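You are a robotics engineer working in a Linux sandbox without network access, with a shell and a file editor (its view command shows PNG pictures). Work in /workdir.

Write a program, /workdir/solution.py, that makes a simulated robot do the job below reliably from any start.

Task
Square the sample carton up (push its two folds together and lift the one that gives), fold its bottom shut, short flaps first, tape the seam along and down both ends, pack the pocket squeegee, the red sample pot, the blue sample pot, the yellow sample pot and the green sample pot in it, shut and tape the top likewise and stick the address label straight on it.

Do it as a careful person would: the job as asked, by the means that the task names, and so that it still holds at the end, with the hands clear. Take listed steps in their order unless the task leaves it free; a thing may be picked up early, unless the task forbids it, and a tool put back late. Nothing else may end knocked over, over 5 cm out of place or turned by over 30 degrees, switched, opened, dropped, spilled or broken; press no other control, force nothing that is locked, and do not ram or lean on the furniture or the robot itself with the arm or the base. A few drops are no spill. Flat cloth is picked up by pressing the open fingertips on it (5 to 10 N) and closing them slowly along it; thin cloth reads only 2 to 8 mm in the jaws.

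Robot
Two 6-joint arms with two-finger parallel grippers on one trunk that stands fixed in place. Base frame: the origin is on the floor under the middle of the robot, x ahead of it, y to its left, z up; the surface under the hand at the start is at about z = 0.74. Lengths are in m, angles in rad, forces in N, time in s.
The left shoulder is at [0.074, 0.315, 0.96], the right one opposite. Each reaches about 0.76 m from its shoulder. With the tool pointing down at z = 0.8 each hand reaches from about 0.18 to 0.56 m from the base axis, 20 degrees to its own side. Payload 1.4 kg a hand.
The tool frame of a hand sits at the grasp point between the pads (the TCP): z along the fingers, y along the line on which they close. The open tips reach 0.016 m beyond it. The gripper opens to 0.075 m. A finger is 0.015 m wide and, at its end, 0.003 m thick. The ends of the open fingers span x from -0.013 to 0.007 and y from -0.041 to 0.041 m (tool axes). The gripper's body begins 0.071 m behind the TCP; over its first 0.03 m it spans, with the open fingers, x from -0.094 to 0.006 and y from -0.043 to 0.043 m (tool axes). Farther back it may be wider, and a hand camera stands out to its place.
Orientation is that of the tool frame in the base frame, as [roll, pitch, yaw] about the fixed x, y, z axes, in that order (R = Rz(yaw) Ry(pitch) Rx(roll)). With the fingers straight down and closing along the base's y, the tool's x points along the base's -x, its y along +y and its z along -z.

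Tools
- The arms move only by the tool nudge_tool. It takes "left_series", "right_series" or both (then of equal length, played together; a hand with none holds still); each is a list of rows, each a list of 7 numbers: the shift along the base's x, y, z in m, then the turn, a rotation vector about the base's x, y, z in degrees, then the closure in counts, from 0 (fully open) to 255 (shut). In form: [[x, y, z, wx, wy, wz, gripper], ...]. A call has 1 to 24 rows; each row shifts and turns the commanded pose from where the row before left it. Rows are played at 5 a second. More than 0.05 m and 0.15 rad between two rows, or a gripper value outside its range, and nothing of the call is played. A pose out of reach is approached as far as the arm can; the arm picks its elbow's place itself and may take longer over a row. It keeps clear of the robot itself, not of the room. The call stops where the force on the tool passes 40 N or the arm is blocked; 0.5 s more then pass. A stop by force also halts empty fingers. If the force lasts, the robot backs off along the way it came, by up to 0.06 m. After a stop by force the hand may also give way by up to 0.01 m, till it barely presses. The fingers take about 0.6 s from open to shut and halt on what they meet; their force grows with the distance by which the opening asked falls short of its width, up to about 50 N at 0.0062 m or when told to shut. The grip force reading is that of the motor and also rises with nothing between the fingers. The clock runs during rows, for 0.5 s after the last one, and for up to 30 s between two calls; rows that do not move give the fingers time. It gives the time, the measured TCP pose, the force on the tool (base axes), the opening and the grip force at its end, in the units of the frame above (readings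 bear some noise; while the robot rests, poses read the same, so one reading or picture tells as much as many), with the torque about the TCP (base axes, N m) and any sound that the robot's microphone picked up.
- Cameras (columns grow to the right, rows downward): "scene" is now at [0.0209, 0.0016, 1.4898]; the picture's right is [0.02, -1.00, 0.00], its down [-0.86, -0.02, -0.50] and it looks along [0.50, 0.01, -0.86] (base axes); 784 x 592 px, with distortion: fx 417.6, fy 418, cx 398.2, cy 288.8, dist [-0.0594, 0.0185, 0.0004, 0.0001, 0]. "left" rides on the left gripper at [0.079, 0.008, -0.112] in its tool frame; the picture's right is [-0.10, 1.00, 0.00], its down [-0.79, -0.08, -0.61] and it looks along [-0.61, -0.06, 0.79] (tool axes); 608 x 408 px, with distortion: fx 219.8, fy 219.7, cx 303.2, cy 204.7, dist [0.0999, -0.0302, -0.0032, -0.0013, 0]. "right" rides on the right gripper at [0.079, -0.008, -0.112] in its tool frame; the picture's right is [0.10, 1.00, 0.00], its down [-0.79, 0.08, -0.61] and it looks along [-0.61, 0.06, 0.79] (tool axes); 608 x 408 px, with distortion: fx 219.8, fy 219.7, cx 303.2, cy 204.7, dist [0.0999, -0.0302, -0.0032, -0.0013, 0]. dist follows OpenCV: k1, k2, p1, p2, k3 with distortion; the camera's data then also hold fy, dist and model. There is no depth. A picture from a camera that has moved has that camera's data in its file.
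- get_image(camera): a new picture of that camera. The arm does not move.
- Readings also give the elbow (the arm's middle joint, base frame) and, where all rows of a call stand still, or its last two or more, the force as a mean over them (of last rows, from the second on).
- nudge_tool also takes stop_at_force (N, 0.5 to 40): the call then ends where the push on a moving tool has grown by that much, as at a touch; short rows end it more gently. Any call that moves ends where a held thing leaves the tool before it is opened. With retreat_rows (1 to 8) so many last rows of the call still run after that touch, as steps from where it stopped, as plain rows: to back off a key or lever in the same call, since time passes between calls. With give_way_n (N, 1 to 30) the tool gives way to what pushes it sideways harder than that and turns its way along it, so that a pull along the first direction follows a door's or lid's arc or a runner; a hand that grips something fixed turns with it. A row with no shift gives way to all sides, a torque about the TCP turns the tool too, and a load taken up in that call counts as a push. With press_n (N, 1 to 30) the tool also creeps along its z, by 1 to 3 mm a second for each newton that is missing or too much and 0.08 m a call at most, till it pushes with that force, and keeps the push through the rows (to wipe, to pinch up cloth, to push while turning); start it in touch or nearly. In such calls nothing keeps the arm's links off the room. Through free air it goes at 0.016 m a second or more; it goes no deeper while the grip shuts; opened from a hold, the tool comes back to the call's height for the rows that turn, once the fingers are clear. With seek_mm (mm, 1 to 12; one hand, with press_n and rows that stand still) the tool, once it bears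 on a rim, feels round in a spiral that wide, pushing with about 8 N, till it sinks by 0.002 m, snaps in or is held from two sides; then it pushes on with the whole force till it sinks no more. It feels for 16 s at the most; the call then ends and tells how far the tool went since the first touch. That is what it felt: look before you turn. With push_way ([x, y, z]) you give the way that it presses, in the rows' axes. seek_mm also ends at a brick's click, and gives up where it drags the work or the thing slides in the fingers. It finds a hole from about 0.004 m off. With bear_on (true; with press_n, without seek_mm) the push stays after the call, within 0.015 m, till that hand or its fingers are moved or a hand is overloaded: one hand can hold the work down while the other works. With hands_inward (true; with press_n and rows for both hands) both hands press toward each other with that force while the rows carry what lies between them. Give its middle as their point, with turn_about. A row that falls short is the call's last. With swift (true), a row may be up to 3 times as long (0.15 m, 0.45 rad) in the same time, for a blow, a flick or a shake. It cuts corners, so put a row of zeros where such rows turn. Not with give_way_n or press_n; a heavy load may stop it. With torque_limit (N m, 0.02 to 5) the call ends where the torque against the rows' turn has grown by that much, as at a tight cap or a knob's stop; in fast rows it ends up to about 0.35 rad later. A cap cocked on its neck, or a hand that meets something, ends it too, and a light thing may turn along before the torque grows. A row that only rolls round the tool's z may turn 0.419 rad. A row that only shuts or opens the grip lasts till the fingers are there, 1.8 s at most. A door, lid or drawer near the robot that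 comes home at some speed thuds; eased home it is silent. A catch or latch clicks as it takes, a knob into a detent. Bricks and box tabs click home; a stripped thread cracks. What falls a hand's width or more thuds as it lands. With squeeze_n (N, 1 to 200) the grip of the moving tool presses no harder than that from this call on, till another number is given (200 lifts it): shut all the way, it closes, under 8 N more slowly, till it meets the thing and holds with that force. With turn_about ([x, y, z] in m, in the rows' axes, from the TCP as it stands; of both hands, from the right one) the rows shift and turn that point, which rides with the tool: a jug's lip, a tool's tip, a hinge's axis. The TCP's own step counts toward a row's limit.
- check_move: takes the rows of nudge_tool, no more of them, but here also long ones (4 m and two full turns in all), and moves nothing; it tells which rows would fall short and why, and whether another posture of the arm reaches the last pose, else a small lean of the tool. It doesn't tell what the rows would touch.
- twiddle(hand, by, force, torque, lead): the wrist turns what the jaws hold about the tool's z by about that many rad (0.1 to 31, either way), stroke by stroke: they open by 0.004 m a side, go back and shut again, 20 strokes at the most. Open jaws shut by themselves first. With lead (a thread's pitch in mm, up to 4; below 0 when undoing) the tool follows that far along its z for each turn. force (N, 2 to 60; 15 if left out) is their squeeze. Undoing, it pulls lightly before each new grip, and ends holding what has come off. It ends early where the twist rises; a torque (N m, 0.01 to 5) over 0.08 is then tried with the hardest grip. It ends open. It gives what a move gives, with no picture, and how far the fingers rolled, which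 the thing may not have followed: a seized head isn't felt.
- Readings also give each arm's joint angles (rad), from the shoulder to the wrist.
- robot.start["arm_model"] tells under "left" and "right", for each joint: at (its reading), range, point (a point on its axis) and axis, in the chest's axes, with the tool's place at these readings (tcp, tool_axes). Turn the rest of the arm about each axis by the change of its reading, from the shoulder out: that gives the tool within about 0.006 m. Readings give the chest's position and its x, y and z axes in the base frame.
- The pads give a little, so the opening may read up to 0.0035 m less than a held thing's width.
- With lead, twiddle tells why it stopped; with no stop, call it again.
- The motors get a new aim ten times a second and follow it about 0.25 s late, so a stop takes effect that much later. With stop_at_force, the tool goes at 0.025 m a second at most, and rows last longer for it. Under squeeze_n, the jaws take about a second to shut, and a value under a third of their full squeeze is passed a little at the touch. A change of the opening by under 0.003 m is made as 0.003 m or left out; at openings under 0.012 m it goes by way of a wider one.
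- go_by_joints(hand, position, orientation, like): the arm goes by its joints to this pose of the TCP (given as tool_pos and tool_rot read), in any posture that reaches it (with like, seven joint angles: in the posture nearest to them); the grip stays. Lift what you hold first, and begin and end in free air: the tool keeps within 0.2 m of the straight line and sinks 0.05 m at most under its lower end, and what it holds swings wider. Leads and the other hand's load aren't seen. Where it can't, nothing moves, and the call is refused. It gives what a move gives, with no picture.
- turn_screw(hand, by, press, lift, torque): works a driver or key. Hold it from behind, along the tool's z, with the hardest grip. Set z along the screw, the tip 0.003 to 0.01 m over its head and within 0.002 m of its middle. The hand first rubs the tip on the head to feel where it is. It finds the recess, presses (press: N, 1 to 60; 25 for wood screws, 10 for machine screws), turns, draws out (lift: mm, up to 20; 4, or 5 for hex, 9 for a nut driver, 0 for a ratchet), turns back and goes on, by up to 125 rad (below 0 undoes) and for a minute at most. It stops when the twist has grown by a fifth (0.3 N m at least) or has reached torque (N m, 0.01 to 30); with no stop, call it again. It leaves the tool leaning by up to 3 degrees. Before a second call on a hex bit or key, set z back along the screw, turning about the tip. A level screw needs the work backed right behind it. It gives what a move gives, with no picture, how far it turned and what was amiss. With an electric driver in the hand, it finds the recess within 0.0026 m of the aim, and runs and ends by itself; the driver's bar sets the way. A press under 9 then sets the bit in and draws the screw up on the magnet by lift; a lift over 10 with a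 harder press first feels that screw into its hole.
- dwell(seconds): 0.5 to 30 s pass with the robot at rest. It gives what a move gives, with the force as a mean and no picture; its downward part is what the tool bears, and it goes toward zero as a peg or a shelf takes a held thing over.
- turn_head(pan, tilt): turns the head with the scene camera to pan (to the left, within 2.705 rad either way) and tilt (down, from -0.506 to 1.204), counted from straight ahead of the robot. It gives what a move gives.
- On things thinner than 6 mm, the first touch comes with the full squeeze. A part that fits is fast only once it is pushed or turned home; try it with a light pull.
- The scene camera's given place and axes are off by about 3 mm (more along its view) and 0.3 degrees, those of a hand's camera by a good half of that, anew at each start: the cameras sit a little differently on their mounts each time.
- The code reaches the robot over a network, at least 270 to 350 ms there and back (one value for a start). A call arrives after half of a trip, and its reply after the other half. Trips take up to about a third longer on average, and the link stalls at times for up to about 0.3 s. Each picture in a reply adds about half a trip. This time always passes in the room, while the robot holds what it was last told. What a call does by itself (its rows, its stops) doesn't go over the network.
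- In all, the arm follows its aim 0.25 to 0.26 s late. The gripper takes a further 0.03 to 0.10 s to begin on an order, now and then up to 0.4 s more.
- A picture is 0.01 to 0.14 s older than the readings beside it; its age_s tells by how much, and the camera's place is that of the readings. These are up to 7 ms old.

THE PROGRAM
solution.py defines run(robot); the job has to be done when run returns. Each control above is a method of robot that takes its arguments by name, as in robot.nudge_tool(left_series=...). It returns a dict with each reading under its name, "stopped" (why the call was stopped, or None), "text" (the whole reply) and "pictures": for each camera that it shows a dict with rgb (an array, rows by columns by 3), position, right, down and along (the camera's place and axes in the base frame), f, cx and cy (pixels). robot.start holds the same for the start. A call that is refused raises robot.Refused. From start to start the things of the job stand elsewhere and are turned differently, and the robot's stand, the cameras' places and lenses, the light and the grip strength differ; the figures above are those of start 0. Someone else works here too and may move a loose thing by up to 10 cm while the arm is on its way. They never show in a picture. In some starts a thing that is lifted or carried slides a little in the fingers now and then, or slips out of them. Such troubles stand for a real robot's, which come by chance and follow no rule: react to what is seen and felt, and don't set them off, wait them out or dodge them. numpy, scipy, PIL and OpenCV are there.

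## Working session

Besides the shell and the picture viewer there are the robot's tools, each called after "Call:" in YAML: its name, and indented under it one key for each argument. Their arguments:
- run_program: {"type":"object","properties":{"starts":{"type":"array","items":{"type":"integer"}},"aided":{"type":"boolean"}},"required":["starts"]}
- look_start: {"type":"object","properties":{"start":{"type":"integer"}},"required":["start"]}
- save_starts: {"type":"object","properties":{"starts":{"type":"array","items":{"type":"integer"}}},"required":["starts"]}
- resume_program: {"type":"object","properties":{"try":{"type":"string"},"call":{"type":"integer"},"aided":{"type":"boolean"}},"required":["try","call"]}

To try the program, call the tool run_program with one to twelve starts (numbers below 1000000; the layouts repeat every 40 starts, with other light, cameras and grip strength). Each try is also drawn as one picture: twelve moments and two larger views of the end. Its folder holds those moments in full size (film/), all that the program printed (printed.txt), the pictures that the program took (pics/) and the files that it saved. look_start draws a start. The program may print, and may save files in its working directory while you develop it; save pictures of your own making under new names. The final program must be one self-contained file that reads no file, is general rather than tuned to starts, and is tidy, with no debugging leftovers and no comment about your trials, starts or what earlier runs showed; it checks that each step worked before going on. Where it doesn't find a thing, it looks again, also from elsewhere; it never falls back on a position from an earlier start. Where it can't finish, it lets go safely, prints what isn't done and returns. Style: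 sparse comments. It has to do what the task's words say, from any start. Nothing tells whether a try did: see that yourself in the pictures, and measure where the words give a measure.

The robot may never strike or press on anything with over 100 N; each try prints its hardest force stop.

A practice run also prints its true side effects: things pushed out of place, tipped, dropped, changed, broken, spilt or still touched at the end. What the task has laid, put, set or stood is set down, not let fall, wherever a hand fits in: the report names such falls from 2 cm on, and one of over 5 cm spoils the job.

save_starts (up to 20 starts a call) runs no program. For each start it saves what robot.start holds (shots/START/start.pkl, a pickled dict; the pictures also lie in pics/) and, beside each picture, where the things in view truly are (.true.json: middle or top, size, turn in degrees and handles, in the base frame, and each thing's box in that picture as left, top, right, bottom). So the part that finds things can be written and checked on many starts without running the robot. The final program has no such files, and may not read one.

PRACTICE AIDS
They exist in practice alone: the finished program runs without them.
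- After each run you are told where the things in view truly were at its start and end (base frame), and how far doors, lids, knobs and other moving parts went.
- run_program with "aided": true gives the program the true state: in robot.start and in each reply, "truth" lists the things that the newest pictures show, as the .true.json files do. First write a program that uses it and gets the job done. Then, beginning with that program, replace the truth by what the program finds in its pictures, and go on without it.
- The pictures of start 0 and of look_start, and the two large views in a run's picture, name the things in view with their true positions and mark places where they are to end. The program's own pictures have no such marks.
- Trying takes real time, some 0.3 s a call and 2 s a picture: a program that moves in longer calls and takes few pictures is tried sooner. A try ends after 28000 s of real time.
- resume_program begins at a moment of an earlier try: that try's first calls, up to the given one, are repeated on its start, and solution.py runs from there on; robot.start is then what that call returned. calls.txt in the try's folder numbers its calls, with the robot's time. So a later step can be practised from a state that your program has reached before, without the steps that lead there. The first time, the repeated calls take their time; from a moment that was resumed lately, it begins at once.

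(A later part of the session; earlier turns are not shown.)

```bash
cd /workdir/dev; cat job.py
```

```text
SHAPES = {'tray': RIM, 'feeder': BERTH, 'gun': GUN, 'squeegee': SQUEEGEE, **dict.fromkeys(POTS, POT)}
TAPING = vec(0.43, -0.1, -53)
PANS = -0.1, 0.15, -0.35


class Bench:
    """Finds the things and gets the hands and the carton to where a step needs them."""

    def __init__(self, robot):
        self.body = Body(robot)
        self.room = Room(self.body)
        self.things = self.room.things
        self.pan = self.view = self.seen = self.gun_home = None
        self.in_hand = self.upright = self.label_turn = self.grip_for_label = None
        self.packed, self.backdrops, self.loose = [], {}, {}

    @property
    def carton(self):
        return self.things['carton'][1]

    @property
    def roll(self):
        return self.things['carton'][0].roll

    def expect(self, spot=None, roll=None, walls=None, short=None, long=None):
        x = self.carton.copy()
        for part, value in ((np.s_[:3], spot), (3, walls), ([5, 7], short), ([4, 6], long)):
            if value is not None:
                x[part] = value
        self.things['carton'] = Carton(self.roll if roll is None else roll), x

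    def rim(self, x):
        return axes_of(x, MIDDLE[self.roll] + 0.047)

    def top(self, x):
        return axes_of(x, MIDDLE[self.roll] + 0.053)

    def look(self, pan=PANS[0]):
        if self.pan != pan:
            self.body.call('turn_head', pan=pan, tilt=1.0)
            self.pan = pan
        self.view = self.body.look()
        return self.view

    def park(self, *hands):
        goals = {h: PARK[h] for h in hands or SIDE if np.linalg.norm(self.body.aim(h)[0] - PARK[h][0]) > 0.02}
        if goals:
            self.room.travel(**goals)

    def views(self, h):
        """Pictures of one side of the table, from the head and then from that side's hand."""
        self.park(h)
        for pan in (0.4, 0.1, 0.7):
            yield self.look(pan * SIDE[h])
        for turn in (0, -30, 30):
            R = rot(Z, turn * SIDE[h] + 15 * (h == 'left') - 15)
            self.room.travel(**{h: (vec(0.06, 0.3 * SIDE[h], 1.0) + 0.27 * R[:, 0], R @ rot(Y, -5) @ DOWN)})
            yield self.body.look(h)

    def spot(self, view, name):
        pots = [self.things[colour][1] for colour in POTS if colour in self.things]
        if name in POTS:
            return find_pot(view, name, self.on_carton)
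        if name == 'squeegee':
            return find_squeegee(view, pots, self.on_carton)
        if name == 'tray':
            return find_tray(view, self.things['squeegee'][1], pots) if 'squeegee' in self.things else None
        return {'feeder': find_label, 'gun': find_gun}[name](view)

    def on_carton(self, point):
        return bool((abs((point - self.carton[:2]) @ rot(Z, self.carton[2])[:2, :2]) < (HALF_L, HALF_W)).all())

    def search(self, h, *names, also=()):
        missing = [*names, *also]
        for view in self.views(h):
            for name in list(missing):
                x = self.spot(view, name)
                if x is not None:
                    self.things[name] = SHAPES[name], x
                    missing.remove(name)
            if not set(missing) & set(names):
                return
        raise Trouble('not found: ' + ', '.join(name for name in names if name in missing))

    def calibrate(self):
        """Learns how the arms and cameras truly stand. Gives a new picture, if the carton lay still meanwhile."""
        body = self.body
        swing(body, **PARK)
        views = [self.look(pan) for pan in (0.4, -0.55, -0.1)]
        view, (flat, share) = max(((view, find_flat(view)) for view in views[::-1]), key=lambda seen: min(seen[1][1], 0.8))
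        if share < 0.5:
            raise Trouble('the flat carton was not found')
        survey, good = Survey(body, view, flat), dict.fromkeys(SIDE, 0)
        for other in views:
            if other is not view:
                survey.add(other)
        for h in SIDE:
            for pose in survey_poses(body, h, flat, 6, 0):
                swing(body, **{h: pose})
                good[h] += survey.add(body.look(h))
            swing(body, **{h: PARK[h]})
        flat = survey.finish()
        self.things['carton'] = Carton(0), flat_carton(flat)
        view = self.look()
        return view if min(good.values()) > 2 and np.abs((find_flat(view)[0] - flat) * vec(1, 1, 0.15)).max() < 0.004 else None

    def take_stock(self):
        view = self.calibrate() or self.calibrate() or self.calibrate()
        if view is None:
            raise Trouble('the hands could not be checked against the carton')
        self.room.edge = find_table_edge(view)
        self.backdrops = {pan: backdrop(view if pan == PANS[0] else self.look(pan), self.carton) for pan in PANS}
        poster = next((ends for ends in map(find_poster, self.backdrops.values()) if ends is not None), None)
        if poster is not None:
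            self.room.add_poster(poster)
        self.search('left', *POTS, 'squeegee', 'tray')
        self.search('right', 'feeder', 'gun')
        self.gun_home = self.things['gun'][1]
        self.park()
        self.see_carton()

    def locate(self, pan=PANS[0], walls=0.0, short=0.0, long=0.0):
        """The carton in a new picture, with its angles free by so much, and how well it fits."""
        view, (shape, x) = self.look(pan), self.things['carton']
        if x[3] < 3 and not walls:
            flat, share = find_flat(view)
            return flat_carton(flat), share + 0.06
        view.backdrop = self.backdrops[pan]
        others, angles = self.room.solids(['carton']), vec(walls, long, short, long, short)

        def likely(guess):
            rough = fit(view, shape, guess, (0.12, 0.12, 35, walls, 0, 0, 0, 0), others, 7200)[0]
            return fit(view, shape, rough, (0.012, 0.012, 5, *angles), others)
        states = [x]
        if walls and not shape.roll:
            states += [np.r_[x[:3], angle, x[4:]] for angle in (10, 35, 60, 88) if abs(angle - x[3]) > 12]
        for flap in np.flatnonzero(angles[1:]) + 4:
            states += [np.where(np.arange(8) == flap, angle, y) for y in states for angle in (5, 50) if abs(angle - x[flap]) > 22]
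        fits = [fit(view, shape, x, (0.025, 0.025, 10, *angles), others, 2400 if any(angles) else 1200)] + [likely(y) for y in states]
        trust = [(1.03 if y is fits[0][0] else 1) * (1.08 if abs(y - x)[3:].max() < 22 else 1) for y, _ in fits]
        x, share = fits[np.argmax(np.multiply(trust, [explained(view, shape, y, others) for y, _ in fits]))]
        if walls and x[3] > 45 and not shape.roll:
            x = fit(view, MOUTH, x, (0, 0, 0, *angles), others, 200)[0]
        return x, share

    def see_carton(self, **free):
        sightings = []
        for pan in PANS:
            sightings.append((*self.locate(pan, **free), pan, self.view))
            if sightings[-1][1] > 0.6:
                break
        x, share, *seen = max(sightings, key=lambda sighting: sighting[1])
        if share < 0.48:
            raise Trouble('the carton is not as it should be')
        self.things['carton'], self.seen = (self.things['carton'][0], x), seen
        return x

    def in_place(self):
        pan, before = self.seen
        view = self.look(pan)
        view.backdrop = before.backdrop
        return still_there(before, view, *self.things['carton']) > 0.72

    def ways_up(self, station, height, skip=()):
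        return {h: way_up(self.room.judge(h, skip, self.body.opening(h), self.room.held[h]), pose, height) for h, pose in station.items()}

    def descend(self, ways):
        self.body.move(**{h: way[-2::-1] for h, way in ways.items()}, step=0.025)
        self.body.settle(*ways)

    def rise(self, height, *hands, skip=()):
        self.body.relax(*hands)
        self.body.move(**{h: way[1:] for h, way in self.ways_up({h: self.body.aim(h) for h in hands}, height, skip).items()}, step=0.03)

    def begin(self, station, height, need=None, usual=None):
        """Brings the hands down to their first station at the carton, which is first put where the step has room."""
        for _ in range(4):
            if need:
                self.arrange(need, usual)
            ways = self.ways_up(station(self.carton), height)
            self.room.travel(**{h: way[-1] for h, way in ways.items()})
            if self.in_place():
                self.descend(ways)
                return self.carton
            self.park(*ways)
            self.see_carton()
        raise Trouble('the carton does not stay in its place')

    def finish(self, height, **free):
        self.rise(height, *SIDE)
        self.park()
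        return self.see_carton(**free)

    def standing_room(self, roll, x, pressed=True):
        gap = Blocks(self.room.blocks(['carton']) + FULL_TRAY.blocks(self.things['tray'][1])).clearance(outline(roll, x))
        return min(gap, 3 * gap - 0.012, 0.5 * (x[0] - self.room.edge - (0.095 if roll % 180 and pressed else 0.05)))

    def clamp_pitch(self, roll, *spots):
        """The room that both hands have on the carton at these spots, and their best pitches."""
        best = dict.fromkeys(SIDE, (-1.0, 0))
        for pitch in (30, 45, 15, 58, 0, -15, 70):
            for h in SIDE:
                if best[h][0] < 0.012:
                    best[h] = max(best[h], (self.room.spare([{h: clamp(x, MIDDLE[roll], pitch, 0, 0.018)[h]} for x in spots]), pitch))
        rooms, pitches = zip(*best.values())
        return min(rooms), pitches

    def arrange(self, need, usual, pressed=True):
        """Puts the carton where a step has the room that it needs, near its usual spot."""
        upright = self.carton[3] > 45

        def worth(spot, clamped=upright):
            x = np.r_[spot, self.carton[3:]]
            room = min(self.standing_room(self.roll, x, pressed), 0.012)
            if room > -0.01:
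                room = min(room, need(x), self.clamp_pitch(self.roll, x)[0] if clamped else 1.0)
            return room - 0.0007 * (((spot - usual) / vec(0.08, 0.08, 12)) ** 2).sum() - 0.1 * (room < -0.01)
        if worth(self.carton[:3], False) > 0.008:
            return
        best = best_spot(worth, usual)
        for slack in (0.004, 0.006, 0.009):
            near = (abs(self.carton[:3] - best) < (0.006, 0.006, 2.5)).all() or worth(self.carton[:3], False) > worth(best) - slack
            if near or upright and self.clamp_pitch(self.roll, self.carton)[0] < -0.008:
                return
            (self.carry if upright else self.slide)(best)

    def slide(self, spot):
        body = self.body
        body.jaws(left=0, right=0, rows=1)
        x = self.begin(lambda x: dragging(x, 0, 0.015), 0.08)[:3]
        body.move(**dragging(x, 3.5), step=0.008)
        count = int(max(np.linalg.norm(spot[:2] - x[:2]) / 0.02, abs(spot[2] - x[2]) / 8)) + 1
        way = [dragging(x + (spot - x) * min(1.0, k / count), 3.5) for k in range(1, count + 4)]
        body.follow(way, limit=5, yielding=SIDE, step=0.012)
        body.let_up(*SIDE)
        self.expect(spot)
        self.finish(0.07)

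    def take(self, pitch, need=None, usual=None):
        self.body.jaws(left=0, right=0, rows=1)
        height = MIDDLE[self.roll]
        x = self.begin(lambda x: clamp(x, height, pitch(x), 0, 0.02), 0.08, need, usual)
        self.body.through([clamp(x, height, pitch(x)), clamp(x, height, pitch(x), self.clamp_force())], step=0.008, rest=2)
        return x, pitch(x)

    def clamp_force(self):
        return 10 if self.packed else 6

    def put(self, spot, roll, pitch):
        height = MIDDLE[roll]
        self.body.through([clamp(spot, height - 0.002, pitch, self.clamp_force()), clamp(spot, height, pitch), clamp(spot, height, pitch, 0, 0.022)], step=0.008)
        self.expect(spot, roll)
        self.finish(0.08)

    def carry(self, goal):
        """Carries the carton toward a spot, as far as the hands have room without a new hold."""
        x = self.carton[:3]
        enough = min(0.008, *(self.clamp_pitch(self.roll, y)[0] for y in (x, goal))) - 0.002
        spot = next((y for y in np.linspace(goal, x, 4)[:3] if self.clamp_pitch(self.roll, x, y)[0] > enough), (x + goal) / 2)
        x, pitch = self.take(lambda x: self.clamp_pitch(self.roll, x, spot)[1])
        height, force, weight = MIDDLE[self.roll] + 0.018, self.clamp_force(), 0.6 * len(self.packed)
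        self.body.through([clamp(y, height, pitch, force, weight=weight) for y in np.linspace(x[:3], spot, 5)], step=0.012, turn=0.05)
        self.put(spot, self.roll, pitch)

    def roll_over(self):
        """Turns the carton a quarter turn forward between both hands."""
        roll, below, ahead = self.roll, MIDDLE[self.roll], FORWARD[self.roll]

        def station(x, spot, first, share, force=0.0):
            a = np.radians(88 * share)
            height = below * np.cos(a) + ahead * np.sin(a) + np.interp(share, (0, 0.7, 1), (0.02, 0.016, 0.006))
            return clamp(x[:3] + min(1.0, 2 * share) * (spot - x[:3]), height, first - 88 * share, force)

        def first_pitch(x):
            return max((66, 58, 73), key=lambda p: min(0.01, self.room.spare([clamp(x, below, p, 0, 0.015)])))

        def worth(spot):
            load = held_by(clamp(x, below, first)['left'], outline(roll, x))
            room = min(self.room.spare([station(x, spot, first, share) for share in (0.25, 0.5, 0.75)], loads=(load, NOTHING)),
                       self.room.spare([clamp(spot, ahead, first - 88, 0, 0.015)]), self.standing_room(roll + 90, np.r_[spot, x[3:]]),
                       self.clamp_pitch(roll + 90, spot)[0])
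            return min(room, 0.012) - 0.0007 * (((spot - usual) / vec(0.05, 0.05, 8)) ** 2).sum()
        usual = vec(0.41, -0.06, -90)
        x, first = self.take(first_pitch, lambda x: self.room.spare([clamp(x, below, 66, 0, 0.015)]), usual)
        spot = best_spot(worth, usual)
        self.body.through([station(x, spot, first, share, 6) for share in np.linspace(0, 1, 13)], step=0.02, turn=0.08)
        if roll == 90:
            self.expect(short=0, long=0)
        self.put(spot, roll + 90, first - 88)

    def roll_to(self, roll):
        while self.roll < roll:
            self.roll_over()


def best_spot(worth, usual):
    best = vec(*usual)
    for enough, ys, turns in ((0.011, (-0.08, -0.03, 0.02, 0.07), (-14, 0, 14)), (0.003, (-0.12, 0.11, 0.15, 0.19), (-20, -7, 7, 20))):
        if worth(best) < enough:
            start = max((vec(x, y, turn) + usual for x in (-0.09, -0.045, 0, 0.045) for y in ys for turn in turns), key=worth)
            best = max(best, climb(worth, start, (0.025, 0.025, 8), 90, 0.011), key=worth)
    return best


def flat_carton(x):
    return vec(*x[:2] + 0.075 * _rz(x[2])[:2, 0], np.degrees(x[2]), 2, 0, 0, 0, 0)


class Folder(Bench):
    """Squares the carton, folds its flaps and tapes them."""

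    def squaring_room(self, x):
        square = np.r_[tube(x, 0, 0, 0)[:2], x[2], 90, x[4:]]
        return min(self.room.spare([{'right': scooping(x, 0.275, 0, 0.03)}], (0, 0.03)), self.room.spare([{'right': squeezing(x, 0.37)}], (0, 0.075)),
< truncated lines 317-384 >
..., 6), np.linspace(0, 1, 6))], step=0.01)
        self.expect_walls(88)
        return self.finish(0.06, walls=16)[3]

    def square_up(self):
        seconds, back, self.loose = 20, 90, {'walls': 16}
        for _ in range(10):
            angle = self.carton[3]
            if abs(angle - 90) < 1.6:
                return
            if angle < 5:
                self.expect(walls=2)
                self.open_tube()
            elif angle < 50:
                self.raise_walls()
            elif angle < 90:
                self.rock(137, seconds)
                seconds, back = 30, 90
            else:
                back -= 1.2 * (angle - 90)
                self.rock(back, 0.5)
        raise Trouble('the carton does not stay square')

    def fold_short(self):
        body, deepest, self.loose = self.body, {'left': 135, 'right': 118 if self.packed else 135}, {'short': 20}

        def station(x, share, first=-25, pushing=1.0):
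            angles = {h: first + share * (deepest[h] - first) for h in SIDE}
            return {h: on_short_flap(h, self.rim(x), a, pushing * np.interp(a, (-5, 0, 30, 140), (0, 0.08, 0.2, 0.42))) for h, a in angles.items()}
        for _ in range(3):
            first = self.carton[[5, 7]].min() - 25
            body.jaws(left=0, right=0, rows=1)
            x = self.begin(lambda x: station(x, 0, first, 0), 0.06, lambda x: self.room.spare([station(x, share) for share in (0, 0.4, 1)]), (0.41, -0.06, -88))
            body.through([station(x, share, first) for share in np.linspace(0.07, 1, 14)], step=0.012)
            self.look()
            body.wait(30)
            body.through([station(x, share, 55, max(0.0, 1.6 * share - 0.6)) for share in np.linspace(1, 0, 8)], step=0.015)
            self.expect(short=85)
            if self.finish(0.06, short=20)[[5, 7]].min() > 55:
                return self.expect(short=88)
        raise Trouble('the short flaps do not stay down')

    def taping_room(self, x):
        top, r = self.top(x), ROLLER_RADIUS
        u, loads = top[1], (NOTHING, held_by((GRIP_AT, GRIP), GUN_BEADS))
        early = (WALL + 0.015, -0.055, 5), (WALL, 0.018, 8), (0.025, r, 15, -8 * Z)
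        late = (-WALL - 0.008, r + 0.002, 33), (-WALL - 0.006, -0.012, 45), (-WALL, -0.058, 47, 4 * u), (-WALL - 0.02, -0.05, 32)
        return min(self.room.spare([{'left': on_seam(top, 18), 'right': rolling(top, *w)} for w in early], (0.036, 0.024), loads),
                   self.room.spare([{'left': on_corner(top, 12), 'right': rolling(top, *w)} for w in late], (0, 0.024), loads))

    def folding_room(self, x):
        rim = self.rim(x)
        room = self.room.spare([{'left': on_far_flap(rim, -22), 'right': on_flap_root(rim, 16)}, {'left': on_far_flap(rim, 88, 0.6)},
                                {'left': holding_far_flap(rim, 88, 1.05), 'right': on_near_flap(rim, -22)}])
        return min(room, 0.009 + 0.25 * self.taping_room(x))

    def crease(self, h, first, station):
        """Leads one hand's long flap shut. A station is made from the angle, the moment and the other hand's counterpush."""
        for angle in (-8, 0, 6, 13, 21, 29, 37, 46, 55, 64, 73, 81, 88):
            if angle > first - 12:
                moment = np.interp(angle, (-5, 0, 10, 35, 90), (0, 0.2, 0.4, 0.48, 0.46))
                self.body.move(**station(angle, moment, 14 * moment * np.cos(np.radians(angle))), step=0.012)
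                self.body.correct(h, 5, False)

    def fold_far(self):
        """The right hand keeps the carton in place and its short flap down."""
        body = self.body

        def station(x):
            body.jaws(left=0, right=ASTRIDE, rows=1)
            return {'left': on_far_flap(self.rim(x), x[6] - 22), 'right': on_flap_root(self.rim(x), height=0.02)}
        x = self.begin(station, 0.07, self.folding_room, TAPING)
        rim = self.rim(x)
        body.follow([{'right': on_flap_root(rim, down)} for down in (2, 9, 16)], limit=4, yielding=['right'], step=0.008)
        self.crease('left', x[6], lambda a, moment, push: {'left': on_far_flap(rim, a, moment), 'right': on_flap_root(rim, 16, push)})
        self.look()
        body.wait(8)
        body.relax('left')
        body.move(left=[on_far_flap(rim, a, max(0, a - 55) / 90) for a in (88, 78, 68, 58, 48, 30)], step=0.012)
        body.let_up('right')
        self.expect(long=(x[4], 48))

    def fold_near(self):
        """The left hand keeps the carton in place and the far flap down."""
        body = self.body
        x = self.begin(lambda x: {'left': holding_far_flap(self.rim(x), x[6] - 16), 'right': on_near_flap(self.rim(x), x[4] - 22)}, 0.05, self.folding_room, TAPING)
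        rim = self.rim(x)
        body.follow([{'left': holding_far_flap(rim, x[6] + share * (88 - x[6]), 0.52 * share)} for share in (0, 0.25, 0.5, 0.75, 1)], limit=4, step=0.012)
        body.follow([{'left': holding_far_flap(rim, 88, moment)} for moment in (0.8, 1.05)], limit=4, yielding=['left'], step=0.012)
        self.crease('right', x[4], lambda a, moment, push: {'left': holding_far_flap(rim, 88, 1.05, push), 'right': on_near_flap(rim, a, moment)})
        self.look()
        body.wait(30)
        body.relax(*SIDE)
        body.through([{'left': holding_far_flap(rim, a, max(0, a - 55) / 90), 'right': on_near_flap(rim, a, max(0, a - 55) / 90)} for a in (88, 78, 68, 58, 48, 36)], step=0.012)
        self.expect(long=52)

    def fold_long(self):
        self.loose = {'long': 16}
        for _ in range(5):
            self.body.jaws(left=0, right=0, rows=1)
            (self.fold_far if self.carton[6] < 32 else self.fold_near)()
            if self.finish(0.06, long=16)[[4, 6]].min() > 40:
                return
        raise Trouble('the long flaps do not stay down')

    def close_look(self, h, name):
        """A thing's place, turn and height as the hand above it sees them."""
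        view, (shape, x), others = self.body.look(h), self.things[name], self.room.solids([name])
        fits = [fit(view, shape, (*x, 0), (span, span, 6 * (name not in POTS), 0.008), others, 2400) for span in (0.006, 0.013, 0.02)]
        return surest(fits, 0.66 if name == 'squeegee' else 0.8)

    def hover(self, h, name, grasp, opening):
        """Lowers an open hand round a thing after a close look at it."""
        for _ in range(4):
            shape, x = self.things[name]
            pose = grasp(x)
            self.body.jaws(**{h: opening}, rows=1)
            ways = self.ways_up({h: pose}, 0.085, [name])
            self.room.travel(**{h: ways[h][-1]})
            seen = self.close_look(h, name)
            if seen is not None:
                self.things[name] = shape, seen[:3]
                turn, o = rot(Z, seen[2] - x[2]), standing_at(x)[0] - (seen[3] - np.clip(seen[3], -0.004, 0.003)) * Z
                way = [(standing_at(seen)[0] + turn @ (p - o), turn @ R) for p, R in ways[h]]
                self.descend({h: way[1:]})
                self.descend({h: way[:2]})
                return way[0]
            self.search(h, name)
        raise Trouble(f'the {name} is not where it was seen')

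    def lift_gun(self, grasp):
        body = self.body
        for _ in range(3):
            pose = self.hover('right', 'gun', grasp, 0.06)
            body.jaws(right=0, rows=5)
            if 0.017 < body.width('right') < 0.03:
                x = self.things.pop('gun')[1]
                o, G = standing_at(x)
                self.room.held['right'] = held_by(pose, carried(GUN_BEADS, o + GUN_HEIGHT * Z, G))
                body.load['right'] = 3.7, (o + G @ vec(0.015, 0, GUN_HEIGHT) - pose[0]) @ pose[1]
                return x
            body.jaws(right=0.06)
            self.rise(0.09, 'right')
            self.search('right', 'gun')
        raise Trouble('the tape gun could not be gripped')

    def lay_gun(self, x, pose):
        body = self.body
        body.move(right=shifted(pose, 0.012 * Z), step=0.02)
        body.settle('right')
        body.move(right=pose, step=0.008)
        body.load['right'], self.room.held['right'], self.things['gun'] = (0.0, np.zeros(3)), NOTHING, (GUN, x)
        body.move(right=pose)
        body.jaws(right=0.06)
        self.rise(0.09, 'right', skip=['gun'])

    @staticmethod
    def turned_gun(x, yaw):
        return vec(*x[:2] + ((rot(Z, x[2]) - rot(Z, yaw)) @ HUB)[:2], yaw)

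    def wrist_turn(self, x):
        """How far the gun must be turned for the hand to take it with the camera toward its nose."""
        return next((turn for turn in range(0, 60, 2) if self.body.margin('right', on_handle(self.turned_gun(x, x[2] + turn))) > 0.09), 0)

    def turn_gun(self, yaw):
        ends = self.things['gun'][1], self.turned_gun(self.things['gun'][1], yaw)
        grip = max((rot(Y, -pitch) @ DOWN for pitch in (5, 15, 25, 35)), key=lambda g: min(0.2, *(self.body.margin('right', on_handle(y, grip=g)) for y in ends)))
        x = self.lift_gun(lambda x: on_handle(x, grip=grip))
        way = [self.turned_gun(x, a) for a in np.linspace(x[2], yaw, 5)]
        self.body.move(right=[shifted(on_handle(y, grip=grip), 0.015 * Z) for y in way], step=0.015, turn=0.06)
        self.lay_gun(way[-1], on_handle(way[-1], grip=grip))

    def take_gun(self):
        x = self.things['gun'][1]
        if self.wrist_turn(x) > 8:
            self.turn_gun(x[2] + self.wrist_turn(x))
        self.lift_gun(lambda x: on_handle(x, self.wrist_turn(x)))
        self.room.held['right'] = held_by((GRIP_AT, GRIP), GUN_BEADS)
        self.rise(0.12, 'right')

    def return_gun(self):
        x = self.turned_gun(self.gun_home, self.gun_home[2] + self.wrist_turn(self.gun_home))
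        ways = self.ways_up({'right': shifted(on_handle(x), 0.012 * Z)}, 0.11)
        self.room.travel(right=ways['right'][-1])
        self.body.move(right=ways['right'][:0:-1], step=0.025)
        self.lay_gun(x, on_handle(x))

    def hold_seam(self):
        """Presses both long flaps shut with the left hand. Gives its pose for a push along the seam."""
        body = self.body
        body.jaws(left=0.07, rows=1)
        top = self.top(self.begin(lambda x: {'left': on_seam(self.top(x), 0, 0.055)}, 0.04))
        body.follow([{'left': on_seam(top, force, z)} for force, z in ((1, 0.032), (4, 0.022), (8, 0.012), (14, 0.002))], limit=3, step=0.012)
        body.jaws(left=0.036)
        body.relax('left')
        body.move(left=on_seam(top, 18), step=0.012)
        p, R = body.pose('left')

        def brace(push):
            return pressing((p, R), push * top[1] - 18 * Z, p + R @ PAD_EDGE)
        body.move(left=brace(0), step=0.012)
        self.expect(long=90)
        return brace

    def glide(self, top, *way):
        """Takes the gun through the air, round an edge of the carton."""
        self.body.relax('right')
        self.body.move(right=[rolling(top, *w) for w in way], step=0.01, turn=0.05)
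        self.body.settle('right')

    def roll_tape(self, top, *way):
        """Rolls the gun on the carton. Gives how far the roller stands from its aim at the end."""
        for w in way:
            self.body.follow([{'right': rolling(top, *w)}], limit=6, yielding=['right'], step=0.008, turn=0.05)
            lag = roller_of(self.body.pose('right')) - roller_of(self.body.aim('right'))
            if abs(lag[2]) > 0.03 or self.body.width('right') < 0.012:
                raise Trouble('the tape gun lost its way on the carton')
        return lag

    def start_tape(self, top, brace):
        """Sticks the tape's end to the right wall and rolls it up. Gives the carton's top as the roller felt it."""
        body, u = self.body, top[1]
        self.room.travel(right=rolling(top, WALL + 0.02, 0.05, 5))
        for force, lean in ((6, 5), (8, -3), (9, 1)):
            self.glide(top, (WALL + 0.012, -0.056, lean))
            self.roll_tape(top, (WALL, -0.056, lean, -2 * u))
            body.heard = ''
            body.move(left=brace(0.7 * force), right=rolling(top, WALL, -0.056, lean, -force * u), step=0.008)
            off = self.roll_tape(top, *[(WALL, z, lean, -force * u) for z in (-0.045, -0.033, -0.021, -0.011)]) @ u
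            top = (top[0] + (off - np.clip(off, -0.005, 0.005)) * u, *top[1:])
            body.relax('right')
            body.move(left=brace(0), right=rolling(top, WALL + 0.003, -0.007, lean), step=0.01)
            if 'rip' in body.heard:
                return top
            self.glide(top, (WALL + 0.012, -0.011, 5))
        raise Trouble('the tape does not stick')

    def lay_tape(self, top):
        body, u, r = self.body, top[1], ROLLER_RADIUS

        def along(*places):
            return [(s, r, np.interp(s, (-0.1, -0.02, 0.025, 0.1), (32, 20, 15, 12)), -np.interp(s, (-0.1, -0.06), (6, 8)) * Z) for s in places]
        self.glide(top, (WALL + 0.002, 0.018, 8), (HALF_L - 0.01, 0.018, 12))
        self.roll_tape(top, (HALF_L - 0.011, r, 12, -3 * Z), *along(0.095, 0.078, 0.06, 0.042, 0.025))
        body.move(left=[(*body.aim('left'), 0.15 * body.goal['left'][2]), shifted(on_seam(top, 0, 0.025), -0.025 * u)], step=0.012)
        body.jaws(left=0, rows=1)
        body.move(left=[on_corner(top, 0, 0.03), on_corner(top, 0, 0.012)], step=0.02)
        body.settle('left')
        body.follow([{'left': on_corner(top, force)} for force in (3, 8, 14)], limit=3, yielding=['left'], step=0.012)
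        self.roll_tape(top, *along(0.02, 0, -0.02, -0.04, -0.06, -0.08, -0.095))
        self.glide(top, (-0.098, r + 0.002, 32), (-0.105, r + 0.008, 32), (-WALL - 0.008, r + 0.002, 33))
        self.glide(top, (-WALL - 0.008, -0.002, 38), (-WALL - 0.006, -0.012, 45))
        self.roll_tape(top, (-WALL, -0.012, 46, 2 * u), *[(-WALL, z, 47, 4 * u) for z in (-0.014, -0.024, -0.036, -0.048, -0.058)])
        body.heard = ''
        for lean in (42, 37, 32, 28, 24):
            if lean > 35 or 'snap' not in body.heard:
                self.roll_tape(top, (-WALL, -0.058, lean, 4 * u))
        body.relax('right')
        body.move(right=[rolling(top, *w) for w in ((-WALL - 0.002, -0.058, 32), (-WALL - 0.02, -0.05, 30), (-WALL - 0.02, 0, 22), (-WALL - 0.015, 0.06, 15))], step=0.012)
        body.move(right=rolling(top, 0.15, 0.07, 10))

    def is_taped(self):
        c, u, w = self.top(self.see_carton())
        end = c - (HALF_L + 0.002) * u
        return taped_share(self.seen[1], c - 0.09 * u, c + 0.09 * u, w) > 0.6 and taped_share(self.seen[1], end - 0.015 * Z, end - 0.04 * Z, w) > 0.2

    def tape(self):
        self.loose = {'long': 16}
        for _ in range(2):
            self.arrange(self.taping_room, TAPING)
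            self.take_gun()
            self.see_carton()
            brace = self.hold_seam()
            self.lay_tape(self.start_tape(self.top(self.see_carton()), brace))
            self.body.let_up('left')
            self.rise(0.07, 'left')
            self.return_gun()
            self.park()
            if self.is_taped():
                return self.expect(short=90)
        raise Trouble('the tape does not lie on the seam')
```

```bash
cd /workdir/dev; cat pack.py
```

```text
PINCH = vec(-0.003, 0, 0.008)
FLOOR = 0.008
# The hand's pitch in taking each thing, and its stations along the carton's floor: along, across, turn, roll, pitch.
# The hand just fits between the flaps. The red pot sweeps the squeegee to the left end.
SLOTS = {'squeegee': (7, [(0.016, 0, 10, 8, 11)]),
         'red': (6, [(0.06, 0, 0, 0, 30), (0.045, 0, 0, 0, 21), (0.03, 0, 0, 0, 12), (0.011, 0, 0, 0, 3), (0.013, 0.034, 0, 16, 4)]),
         'blue': (6, [(0.058, -0.008, 0, 0, 30), (0.045, -0.022, 0, -8, 21), (0.03, -0.036, 0, -17, 13), (0.011, -0.036, 0, -16, 4)]),
         'yellow': (42, [(0.072, 0.004, 0, 0, 44), (0.076, 0.04, 12, 14, 45)]),
         'green': (42, [(0.074, -0.022, -8, -10, 45)])}
LABEL_BEADS = np.concatenate([beads((0.02, y, -0.01), (0.075, y, -0.062), 0.012, 4) for y in (-0.03, 0, 0.03)])


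def tilted(turn, roll, pitch):
    return rot(Z, turn) @ rot(X, roll) @ rot(Y, -pitch) @ DOWN


def aligned(name, x, turn):
    """The thing's place with the turn that it takes on between jaws of that turn."""
    return vec(x[0], x[1], turn if name in POTS else turn + (x[2] - turn + 90) // 180 * 180)


def gripping(name, x, turn, roll, pitch):
    o, C = standing_at(x)
    R = tilted(turn, roll, pitch)
    if name in POTS:
        return o + 0.037 * Z - R @ PINCH, R
    ahead = C[:, 0] * np.sign(C[:, 0] @ rot(Z, turn)[:, 0])
    return o + 0.033 * ahead + (0.016 + 0.03 * abs(R[2, 1])) * Z - R @ PINCH, R


def beads_of(name, x):
    return carried(POT_BEADS if name in POTS else SQUEEGEE_BEADS, *standing_at(x))


class Job(Folder):
    """Packs and labels the carton."""

    def plan_grip(self, name, x, pitch):
        """The hand's turn, roll and pitch for a thing, as near to that pitch as there is room, and that room."""
        room = self.room.judge('left', [name], 0.068)

        def worth(d):
            askew = abs(aligned(name, x, d[0])[2] - x[2]) % 360 if name not in POTS else 0.0
            askew = min(askew, 360 - askew)
            pose = gripping(name, x, *d)
            return (min(room(pose), 0.006) - 0.06 * max(0, 0.25 - self.body.margin('left', pose)) - 0.00002 * (abs(d[2] - pitch) + askew + 3 * abs(d[1]))
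                    - 0.0005 * (max(0, abs(d[2] - pitch) - 12) / 8 + max(0, askew - 20) + max(0, abs(d[1]) - 15)))
        turns = range(-110, 111, 20) if name in POTS else (x[2] + 90) % 180 - 90 + vec(-180, 0, 180)
        radial = heading(-homeward('left', x))
        starts = sorted(((t, 0, p) for t in turns for p in (pitch, pitch + 12, 30)), key=lambda d: 1e-6 * abs(d[0] - radial) - worth(d))
        best = max((climb(worth, d, (15, 5, 8), 90, 0.0059) for d in starts[:2]), key=worth)
        return best, room(gripping(name, x, *best))

    def pick(self, name, pitch):
        """Lifts a thing with the left hand. Gives the hand's angles, or nothing if the thing did not come along."""
        body, plans = self.body, []

        def grasp(x):
            plans.append(self.plan_grip(name, x, pitch)[0])
            return gripping(name, x, *plans[-1])
        pose = self.hover('left', name, grasp, 0.068)
        body.jaws(left=0, rows=7, squeeze_n=14)
        x = aligned(name, self.things.pop(name)[1], plans[-1][0])
        self.room.held['left'] = held_by(pose, beads_of(name, x))
        self.in_hand, self.upright = (name, plans[-1]), pose[1].T @ rot(Z, x[2])
        self.rise(0.08, 'left', skip=['tray'])
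        return plans[-1] if self.has_hold() else None

    def has_hold(self):
        if 0.044 < self.body.width('left') < 0.062:
            return True
        self.in_hand, self.room.held['left'] = None, NOTHING
        return False

    def release(self, opening):
        self.body.jaws(left=opening)
        self.in_hand, self.room.held['left'] = None, NOTHING

    def bring_near(self, name, angles, pitch):
        """Sets the held thing down where the hand can take it anew at that pitch."""
        room, load, spots = self.room.judge('left', width=0.068), self.room.held['left'], []
        blocks = Blocks(self.room.blocks())
        for reach in np.arange(0.28, 0.5, 0.025):
            for turn in range(-50, 61, 6):
                x = vec(*vec(0.06, 0.3) + reach * rot(Z, turn)[:2, 0], turn)
                gaps = blocks.clearance(beads_of(name, x)) - 0.01, 0.3 * (x[0] - self.room.edge - 0.05)
                if min(gaps) > 0:
                    spots.append((min(*gaps, room(gripping(name, x, turn, *angles[1:])), room(gripping(name, x, turn, 0, pitch)), 0.015) - 0.00002 * abs(turn), x))
        if not spots:
            raise Trouble(f'no free place to take the {name} anew')
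        x = max(spots, key=lambda spot: spot[0])[1]
        pose = shifted(gripping(name, x, x[2], *angles[1:]), -0.003 * Z)
        ways = self.ways_up({'left': pose}, 0.085)
        self.room.travel(left=ways['left'][-1])
        if self.has_hold():
            self.descend({'left': ways['left'][1:]})
            self.body.move(left=pose, step=0.008)
            self.things[name] = SHAPES[name], vec(*(pose[0] + pose[1] @ load[:, :3].mean(0))[:2], heading((pose[1] @ self.upright)[:, 0]))
            self.release(0.068)
            self.rise(0.08, 'left', skip=[name])
            return True
        return False

    def floor_stations(self, name, x):
        o, C = standing_at(x)
        poses = []
        for along, across, *angles in SLOTS[name][1]:
            R = C @ tilted(*angles)
            balls = carried(self.room.held['left'], np.zeros(3), R)
            p = o + C @ vec(along, across, 0) - R @ PINCH
            poses.append((vec(p[0], p[1], TABLE + FLOOR - (balls[:, 2] - balls[:, 3]).min()), R))
        return poses

    def way_out(self, x, pose):
        """Poses that lead up out of the carton: straight past the things in it, then as the flaps leave room."""
        room = self.room.judge('left', ['carton'], 0.062, self.room.held['left'], WELL.blocks(x[:3]))
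        return [pose, shifted(pose, 0.025 * Z)] + way_up(room, shifted(pose, 0.05 * Z), 0.14, PINCH, 0.02)

    def lower_in(self, name):
        """Brings the held thing down to the carton's floor. Gives its stations there, or nothing if the way is blocked."""
        body = self.body
        floor = self.floor_stations(name, self.carton)
        way = self.way_out(self.carton, shifted(floor[0], 0.004 * Z))
        self.room.travel(left=way[-1])
        if not self.has_hold() or not self.in_place():
            return None
        body.settle('left')
        for k in (5, 3, 2, 1, 0):
            body.move(left=way[k:][-2::-1] if k == 5 else way[k:k + 1], step=0.012)
            if body.pose('left')[0][2] - way[k][0][2] > 0.011 or not self.has_hold():
                body.relax('left')
                body.move(left=way[k + 1:], step=0.025)
                return None
            if k > 1:
                body.settle('left', tries=1)
        return floor

    def put_in(self, name):
        body = self.body
        for _ in range(4):
            floor = self.lower_in(name)
            if floor:
                body.move(left=[shifted(pose, 0.003 * Z) for pose in floor] + floor[-1:], step=0.006, turn=0.05, rest=2)
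                self.release(0.062)
                body.move(left=self.way_out(self.carton, floor[-1])[1:], step=0.02)
                self.packed.append(name)
                body.look('left')
            self.park('left')
            self.see_carton()
            if floor or not self.has_hold():
                return bool(floor)
        raise Trouble(f'the {name} does not go into the carton')

    def packing_room(self, x):
        o, C = standing_at(x)
        poses = [touch(o + C @ vec(s, w, height), C @ tilted(0, 470 * w, pitch))
                 for s, w, height, pitch in ((0.016, 0, 0.012, 11), (0.012, 0, 0.1, 3), (0.013, 0.034, 0.09, 4), (0.013, -0.034, 0.09, 4), (0.08, 0, 0.03, 45))]
        return self.room.spare([{'left': pose} for pose in poses])

    def spread(self):
        """Bends the short flaps outward, so that the hand does not land on their edges."""
        body, self.loose = self.body, {'short': 16}

        def station(x, angle, moment=0.0):
            return {h: inside_short_flap(h, self.rim(x), angle, moment) for h in SIDE}
        body.jaws(left=0, right=0, rows=1)
        x = self.begin(lambda x: station(x, 14), 0.05, lambda x: self.room.spare([station(x, a) for a in (14, -55)]), (0.39, -0.05, -85))
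        body.through([station(x, a, np.interp(-a, (-5, 0, 30, 55), (0, 0.08, 0.2, 0.25))) for a in np.linspace(5, -55, 7)], step=0.012)
        body.wait(6)
        body.through([station(x, a, moment) for a, moment in ((-45, 0.15), (-30, 0.05), (-15, 0), (0, 0))], step=0.012)
        self.expect(short=-25)
        if self.finish(0.05, walls=2, short=12)[[5, 7]].max() > -8:
            raise Trouble('the top flaps do not stay open')

    def pack(self, name):
        pitch = SLOTS[name][0]
        self.arrange(self.packing_room, (0.38, -0.025, -76), pressed=False)
        for _ in range(6):
            self.search('left', name, also=[other for other in POTS if other in self.things and other != name])
            angles = self.pick(name, pitch)
            if angles is None:
                continue
            if abs(angles[2] - pitch) > 11 or abs(angles[1]) > 8:
                self.bring_near(name, angles, pitch)
            elif self.put_in(name):
                return self.body.jaws(left=0, rows=1, squeeze_n=200)
        raise Trouble(f'the {name} could not be packed')

    def label_grip(self, x, more=()):
        """The room for the hand at the label's end, and its dip and turn."""
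        o, C = standing_at(x)
        room = self.room.judge('right', ['feeder', 'carton'], 0.03, more=[FEEDER.blocks(x)[0], *more])
        options = [(min(0.008, *(room(pinching(o + 0.075 * Z - back * C[:, 1], C[:, 1], dip, turn)) for back in (0.043, 0.088)))
                    - 0.00005 * (abs(dip - 28) + abs(turn - 9)), dip, turn) for dip in (28, 36, 44) for turn in (9, 0, 22, -12)]
        return max(options)

    def label_place(self, x):
        c, u, w = self.top(x)
        return c - 0.034 * w, u

    def labelling_room(self, x):
        middle, u = self.label_place(x)
        o, C = standing_at(self.things['feeder'][1])
        _, dip, turn = self.grip_for_label
        hand = np.concatenate(arm_beads('right', pinching(o + 0.075 * Z - 0.07 * C[:, 1], C[:, 1], dip, turn), 0.03))
        stations = [{'right': laying(middle, -u, 0.075, turn)}, {'right': shifted(laying(middle, -u, 0.008, turn), 0.03 * u)},
                    {h: on_label(h, middle, u, 0.05, 5) for h in SIDE}]
        return min(self.room.spare(stations, (0.045, 0.045)), Blocks(Carton(270).blocks(x)).clearance(hand) - 0.01)

    def peel(self):
        body = self.body
        for _ in range(3):
            self.search('right', 'feeder')
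            x = self.things['feeder'][1]
            (o, C), (_, dip, turn) = standing_at(x), self.label_grip(x, Carton(270).blocks(self.carton))
            along, end = C[:, 1], o + 0.075 * Z - 0.043 * C[:, 1]
            body.jaws(right=0.04, rows=1)
            ways = self.ways_up({'right': pinching(end - 0.03 * along, along, dip, turn)}, 0.08)
            self.room.travel(right=ways['right'][-1])
            if paper_share(body.look('right'), o + 0.075 * Z, 0.04 * along, 0.022 * C[:, 0]) > 0.4:
                break
        self.descend(ways)
        body.move(right=pinching(end, along, dip, turn), step=0.01)
        body.settle('right')
        body.jaws(right=0)
        self.label_turn, self.room.held['right'] = turn, held_by(pinching(np.zeros(3), X, 25, turn), LABEL_BEADS)
        pull = (0.012, 0.003), (0.03, 0.012), (0.045, 0.04), (0.045, 0.08)
        body.move(right=[pinching(end - back * along + up * Z, along, dip, turn) for back, up in pull], step=0.006)
        body.move(right=pinching(end - 0.045 * along + 0.16 * Z, along, 30, turn), step=0.015)

    def lay_label(self, middle, u):
        self.body.move(right=[laying(middle, -u, height, self.label_turn) for height in (0.062, 0.045, 0.025, 0.008)], step=0.006)

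    def leave_label(self, middle, u):
        """Draws the open fingers off the label's end."""
        self.body.jaws(right=0.012)
        turn, self.label_turn, self.room.held['right'] = self.label_turn, None, NOTHING
        self.body.move(right=[shifted(laying(middle, -u, height, turn), back * u) for height, back in ((0.01, 0.03), (0.05, 0.035))], step=0.008)

    def smooth_label(self, middle, u):
        """The left hand holds the label down while the right one lets go; then both stroke it from the middle out."""
        body = self.body
        body.jaws(left=0.045, rows=1)
        self.room.held['right'] = NOTHING
        self.room.travel(left=on_label('left', middle, u, 0.02, 0, 0.07))
        body.move(left=on_label('left', middle, u, 0.02, 0, 0.015))
        body.settle('left')
        body.follow([{'left': on_label('left', middle, u, 0.02, force)} for force in (2, 5)], limit=4, yielding=['left'], step=0.008)
        self.leave_label(middle, u)
        body.jaws(right=0.045, rows=1)
        body.move(right=[on_label('right', middle, u, 0.03, 0, 0.06), on_label('right', middle, u, 0.012, 0, 0.02)], step=0.025)
        body.settle('right')
        strokes = (0.02, 0.012), (0.025, 0.025), (0.038, 0.038), (0.052, 0.052)
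        body.follow([{h: on_label(h, middle, u, along, 5) for h, along in zip(SIDE, both)} for both in strokes], limit=4, yielding=SIDE, step=0.008)
        body.let_up(*SIDE)

    def label(self):
        def over(x):
            middle, u = self.label_place(x)
            return {'right': laying(middle, -u, 0.08, self.label_turn)}
        if self.label_turn is None:
            self.grip_for_label = self.label_grip(self.things['feeder'][1])
            self.arrange(self.labelling_room, (0.41, -0.06, -90))
            self.peel()
        middle, u = self.label_place(self.begin(over, 0.04))
        if paper_share(self.look(), middle - 0.02 * u + 0.04 * Z, 0.02 * (u + Z), 0.02 * cross(Z, u)) < 0.2:
            self.label_turn, self.room.held['right'] = None, NOTHING
            raise Trouble('the label did not come along')
        self.lay_label(middle, u)
        self.smooth_label(middle, u)
        middle, u = self.label_place(self.finish(0.06))
        if paper_share(self.seen[1], middle, 0.045 * u, 0.028 * cross(Z, u)) < 0.5:
            raise Trouble('the label does not lie in its place')

    def lay_down(self):
        if self.in_hand and self.has_hold():
            self.bring_near(*self.in_hand, SLOTS[self.in_hand[0]][0])
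        if self.body.load['right'][0]:
            self.return_gun()

    def return_label(self):
        if self.label_turn is not None:
            o, C = standing_at(self.things['feeder'][1])
            self.room.travel(right=laying(o + 0.075 * Z, C[:, 1], 0.09, self.label_turn))
            self.lay_label(o + 0.075 * Z, -C[:, 1])
            self.leave_label(o + 0.075 * Z, -C[:, 1])

    def let_go(self, for_good):
        """Takes the hands off the work and lays down what they hold."""
        busy = [h for h in SIDE if self.body.pose(h)[0][2] < PARK[h][0][2] - 0.02 or self.body.goal[h][2].any()]
        lift = [lambda: self.body.let_up(*busy), lambda: self.rise(0.08, *busy)]
        for action in lift * bool(busy) + [self.lay_down] + [self.return_label] * for_good + [self.park, self.park]:
            try:
                action()
            except (Trouble, self.body.robot.Refused):
                continue

    def attempt(self, step):
        """Does a step, if need be anew from where the things then stand."""
        self.loose = {}
        for tries_left in (3, 2, 1, 0):
            try:
                if tries_left < 3 and self.seen:
                    self.see_carton(**self.loose)
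                return step()
            except (Trouble, self.body.robot.Refused):
                self.let_go(not tries_left)
                if not tries_left:
                    raise

    def steps(self):
        closing = [('fold the short {} flaps', self.fold_short), ('fold the long {} flaps', self.fold_long), ('tape the {}', self.tape)]
        return ([('look round', self.take_stock), ('square the carton', self.square_up), ('turn it bottom up', lambda: self.roll_to(90))]
                + [(text.format('bottom'), step) for text, step in closing] + [('stand it upright', lambda: self.roll_to(270)), ('open its top', self.spread)]
                + [(f'pack the {name}' + ' pot' * (name in POTS), lambda name=name: self.pack(name)) for name in SLOTS]
                + [(text.format('top'), step) for text, step in closing] + [('stick the label on', self.label)])


def run(robot):
    job = Job(robot)
    steps = job.steps()
    for i, (_, step) in enumerate(steps):
        try:
            job.attempt(step)
        except (Trouble, robot.Refused) as trouble:
            print(f'Stopped, as {trouble}. Not done:', '; '.join(text for text, _ in steps[i:]))
            return
```

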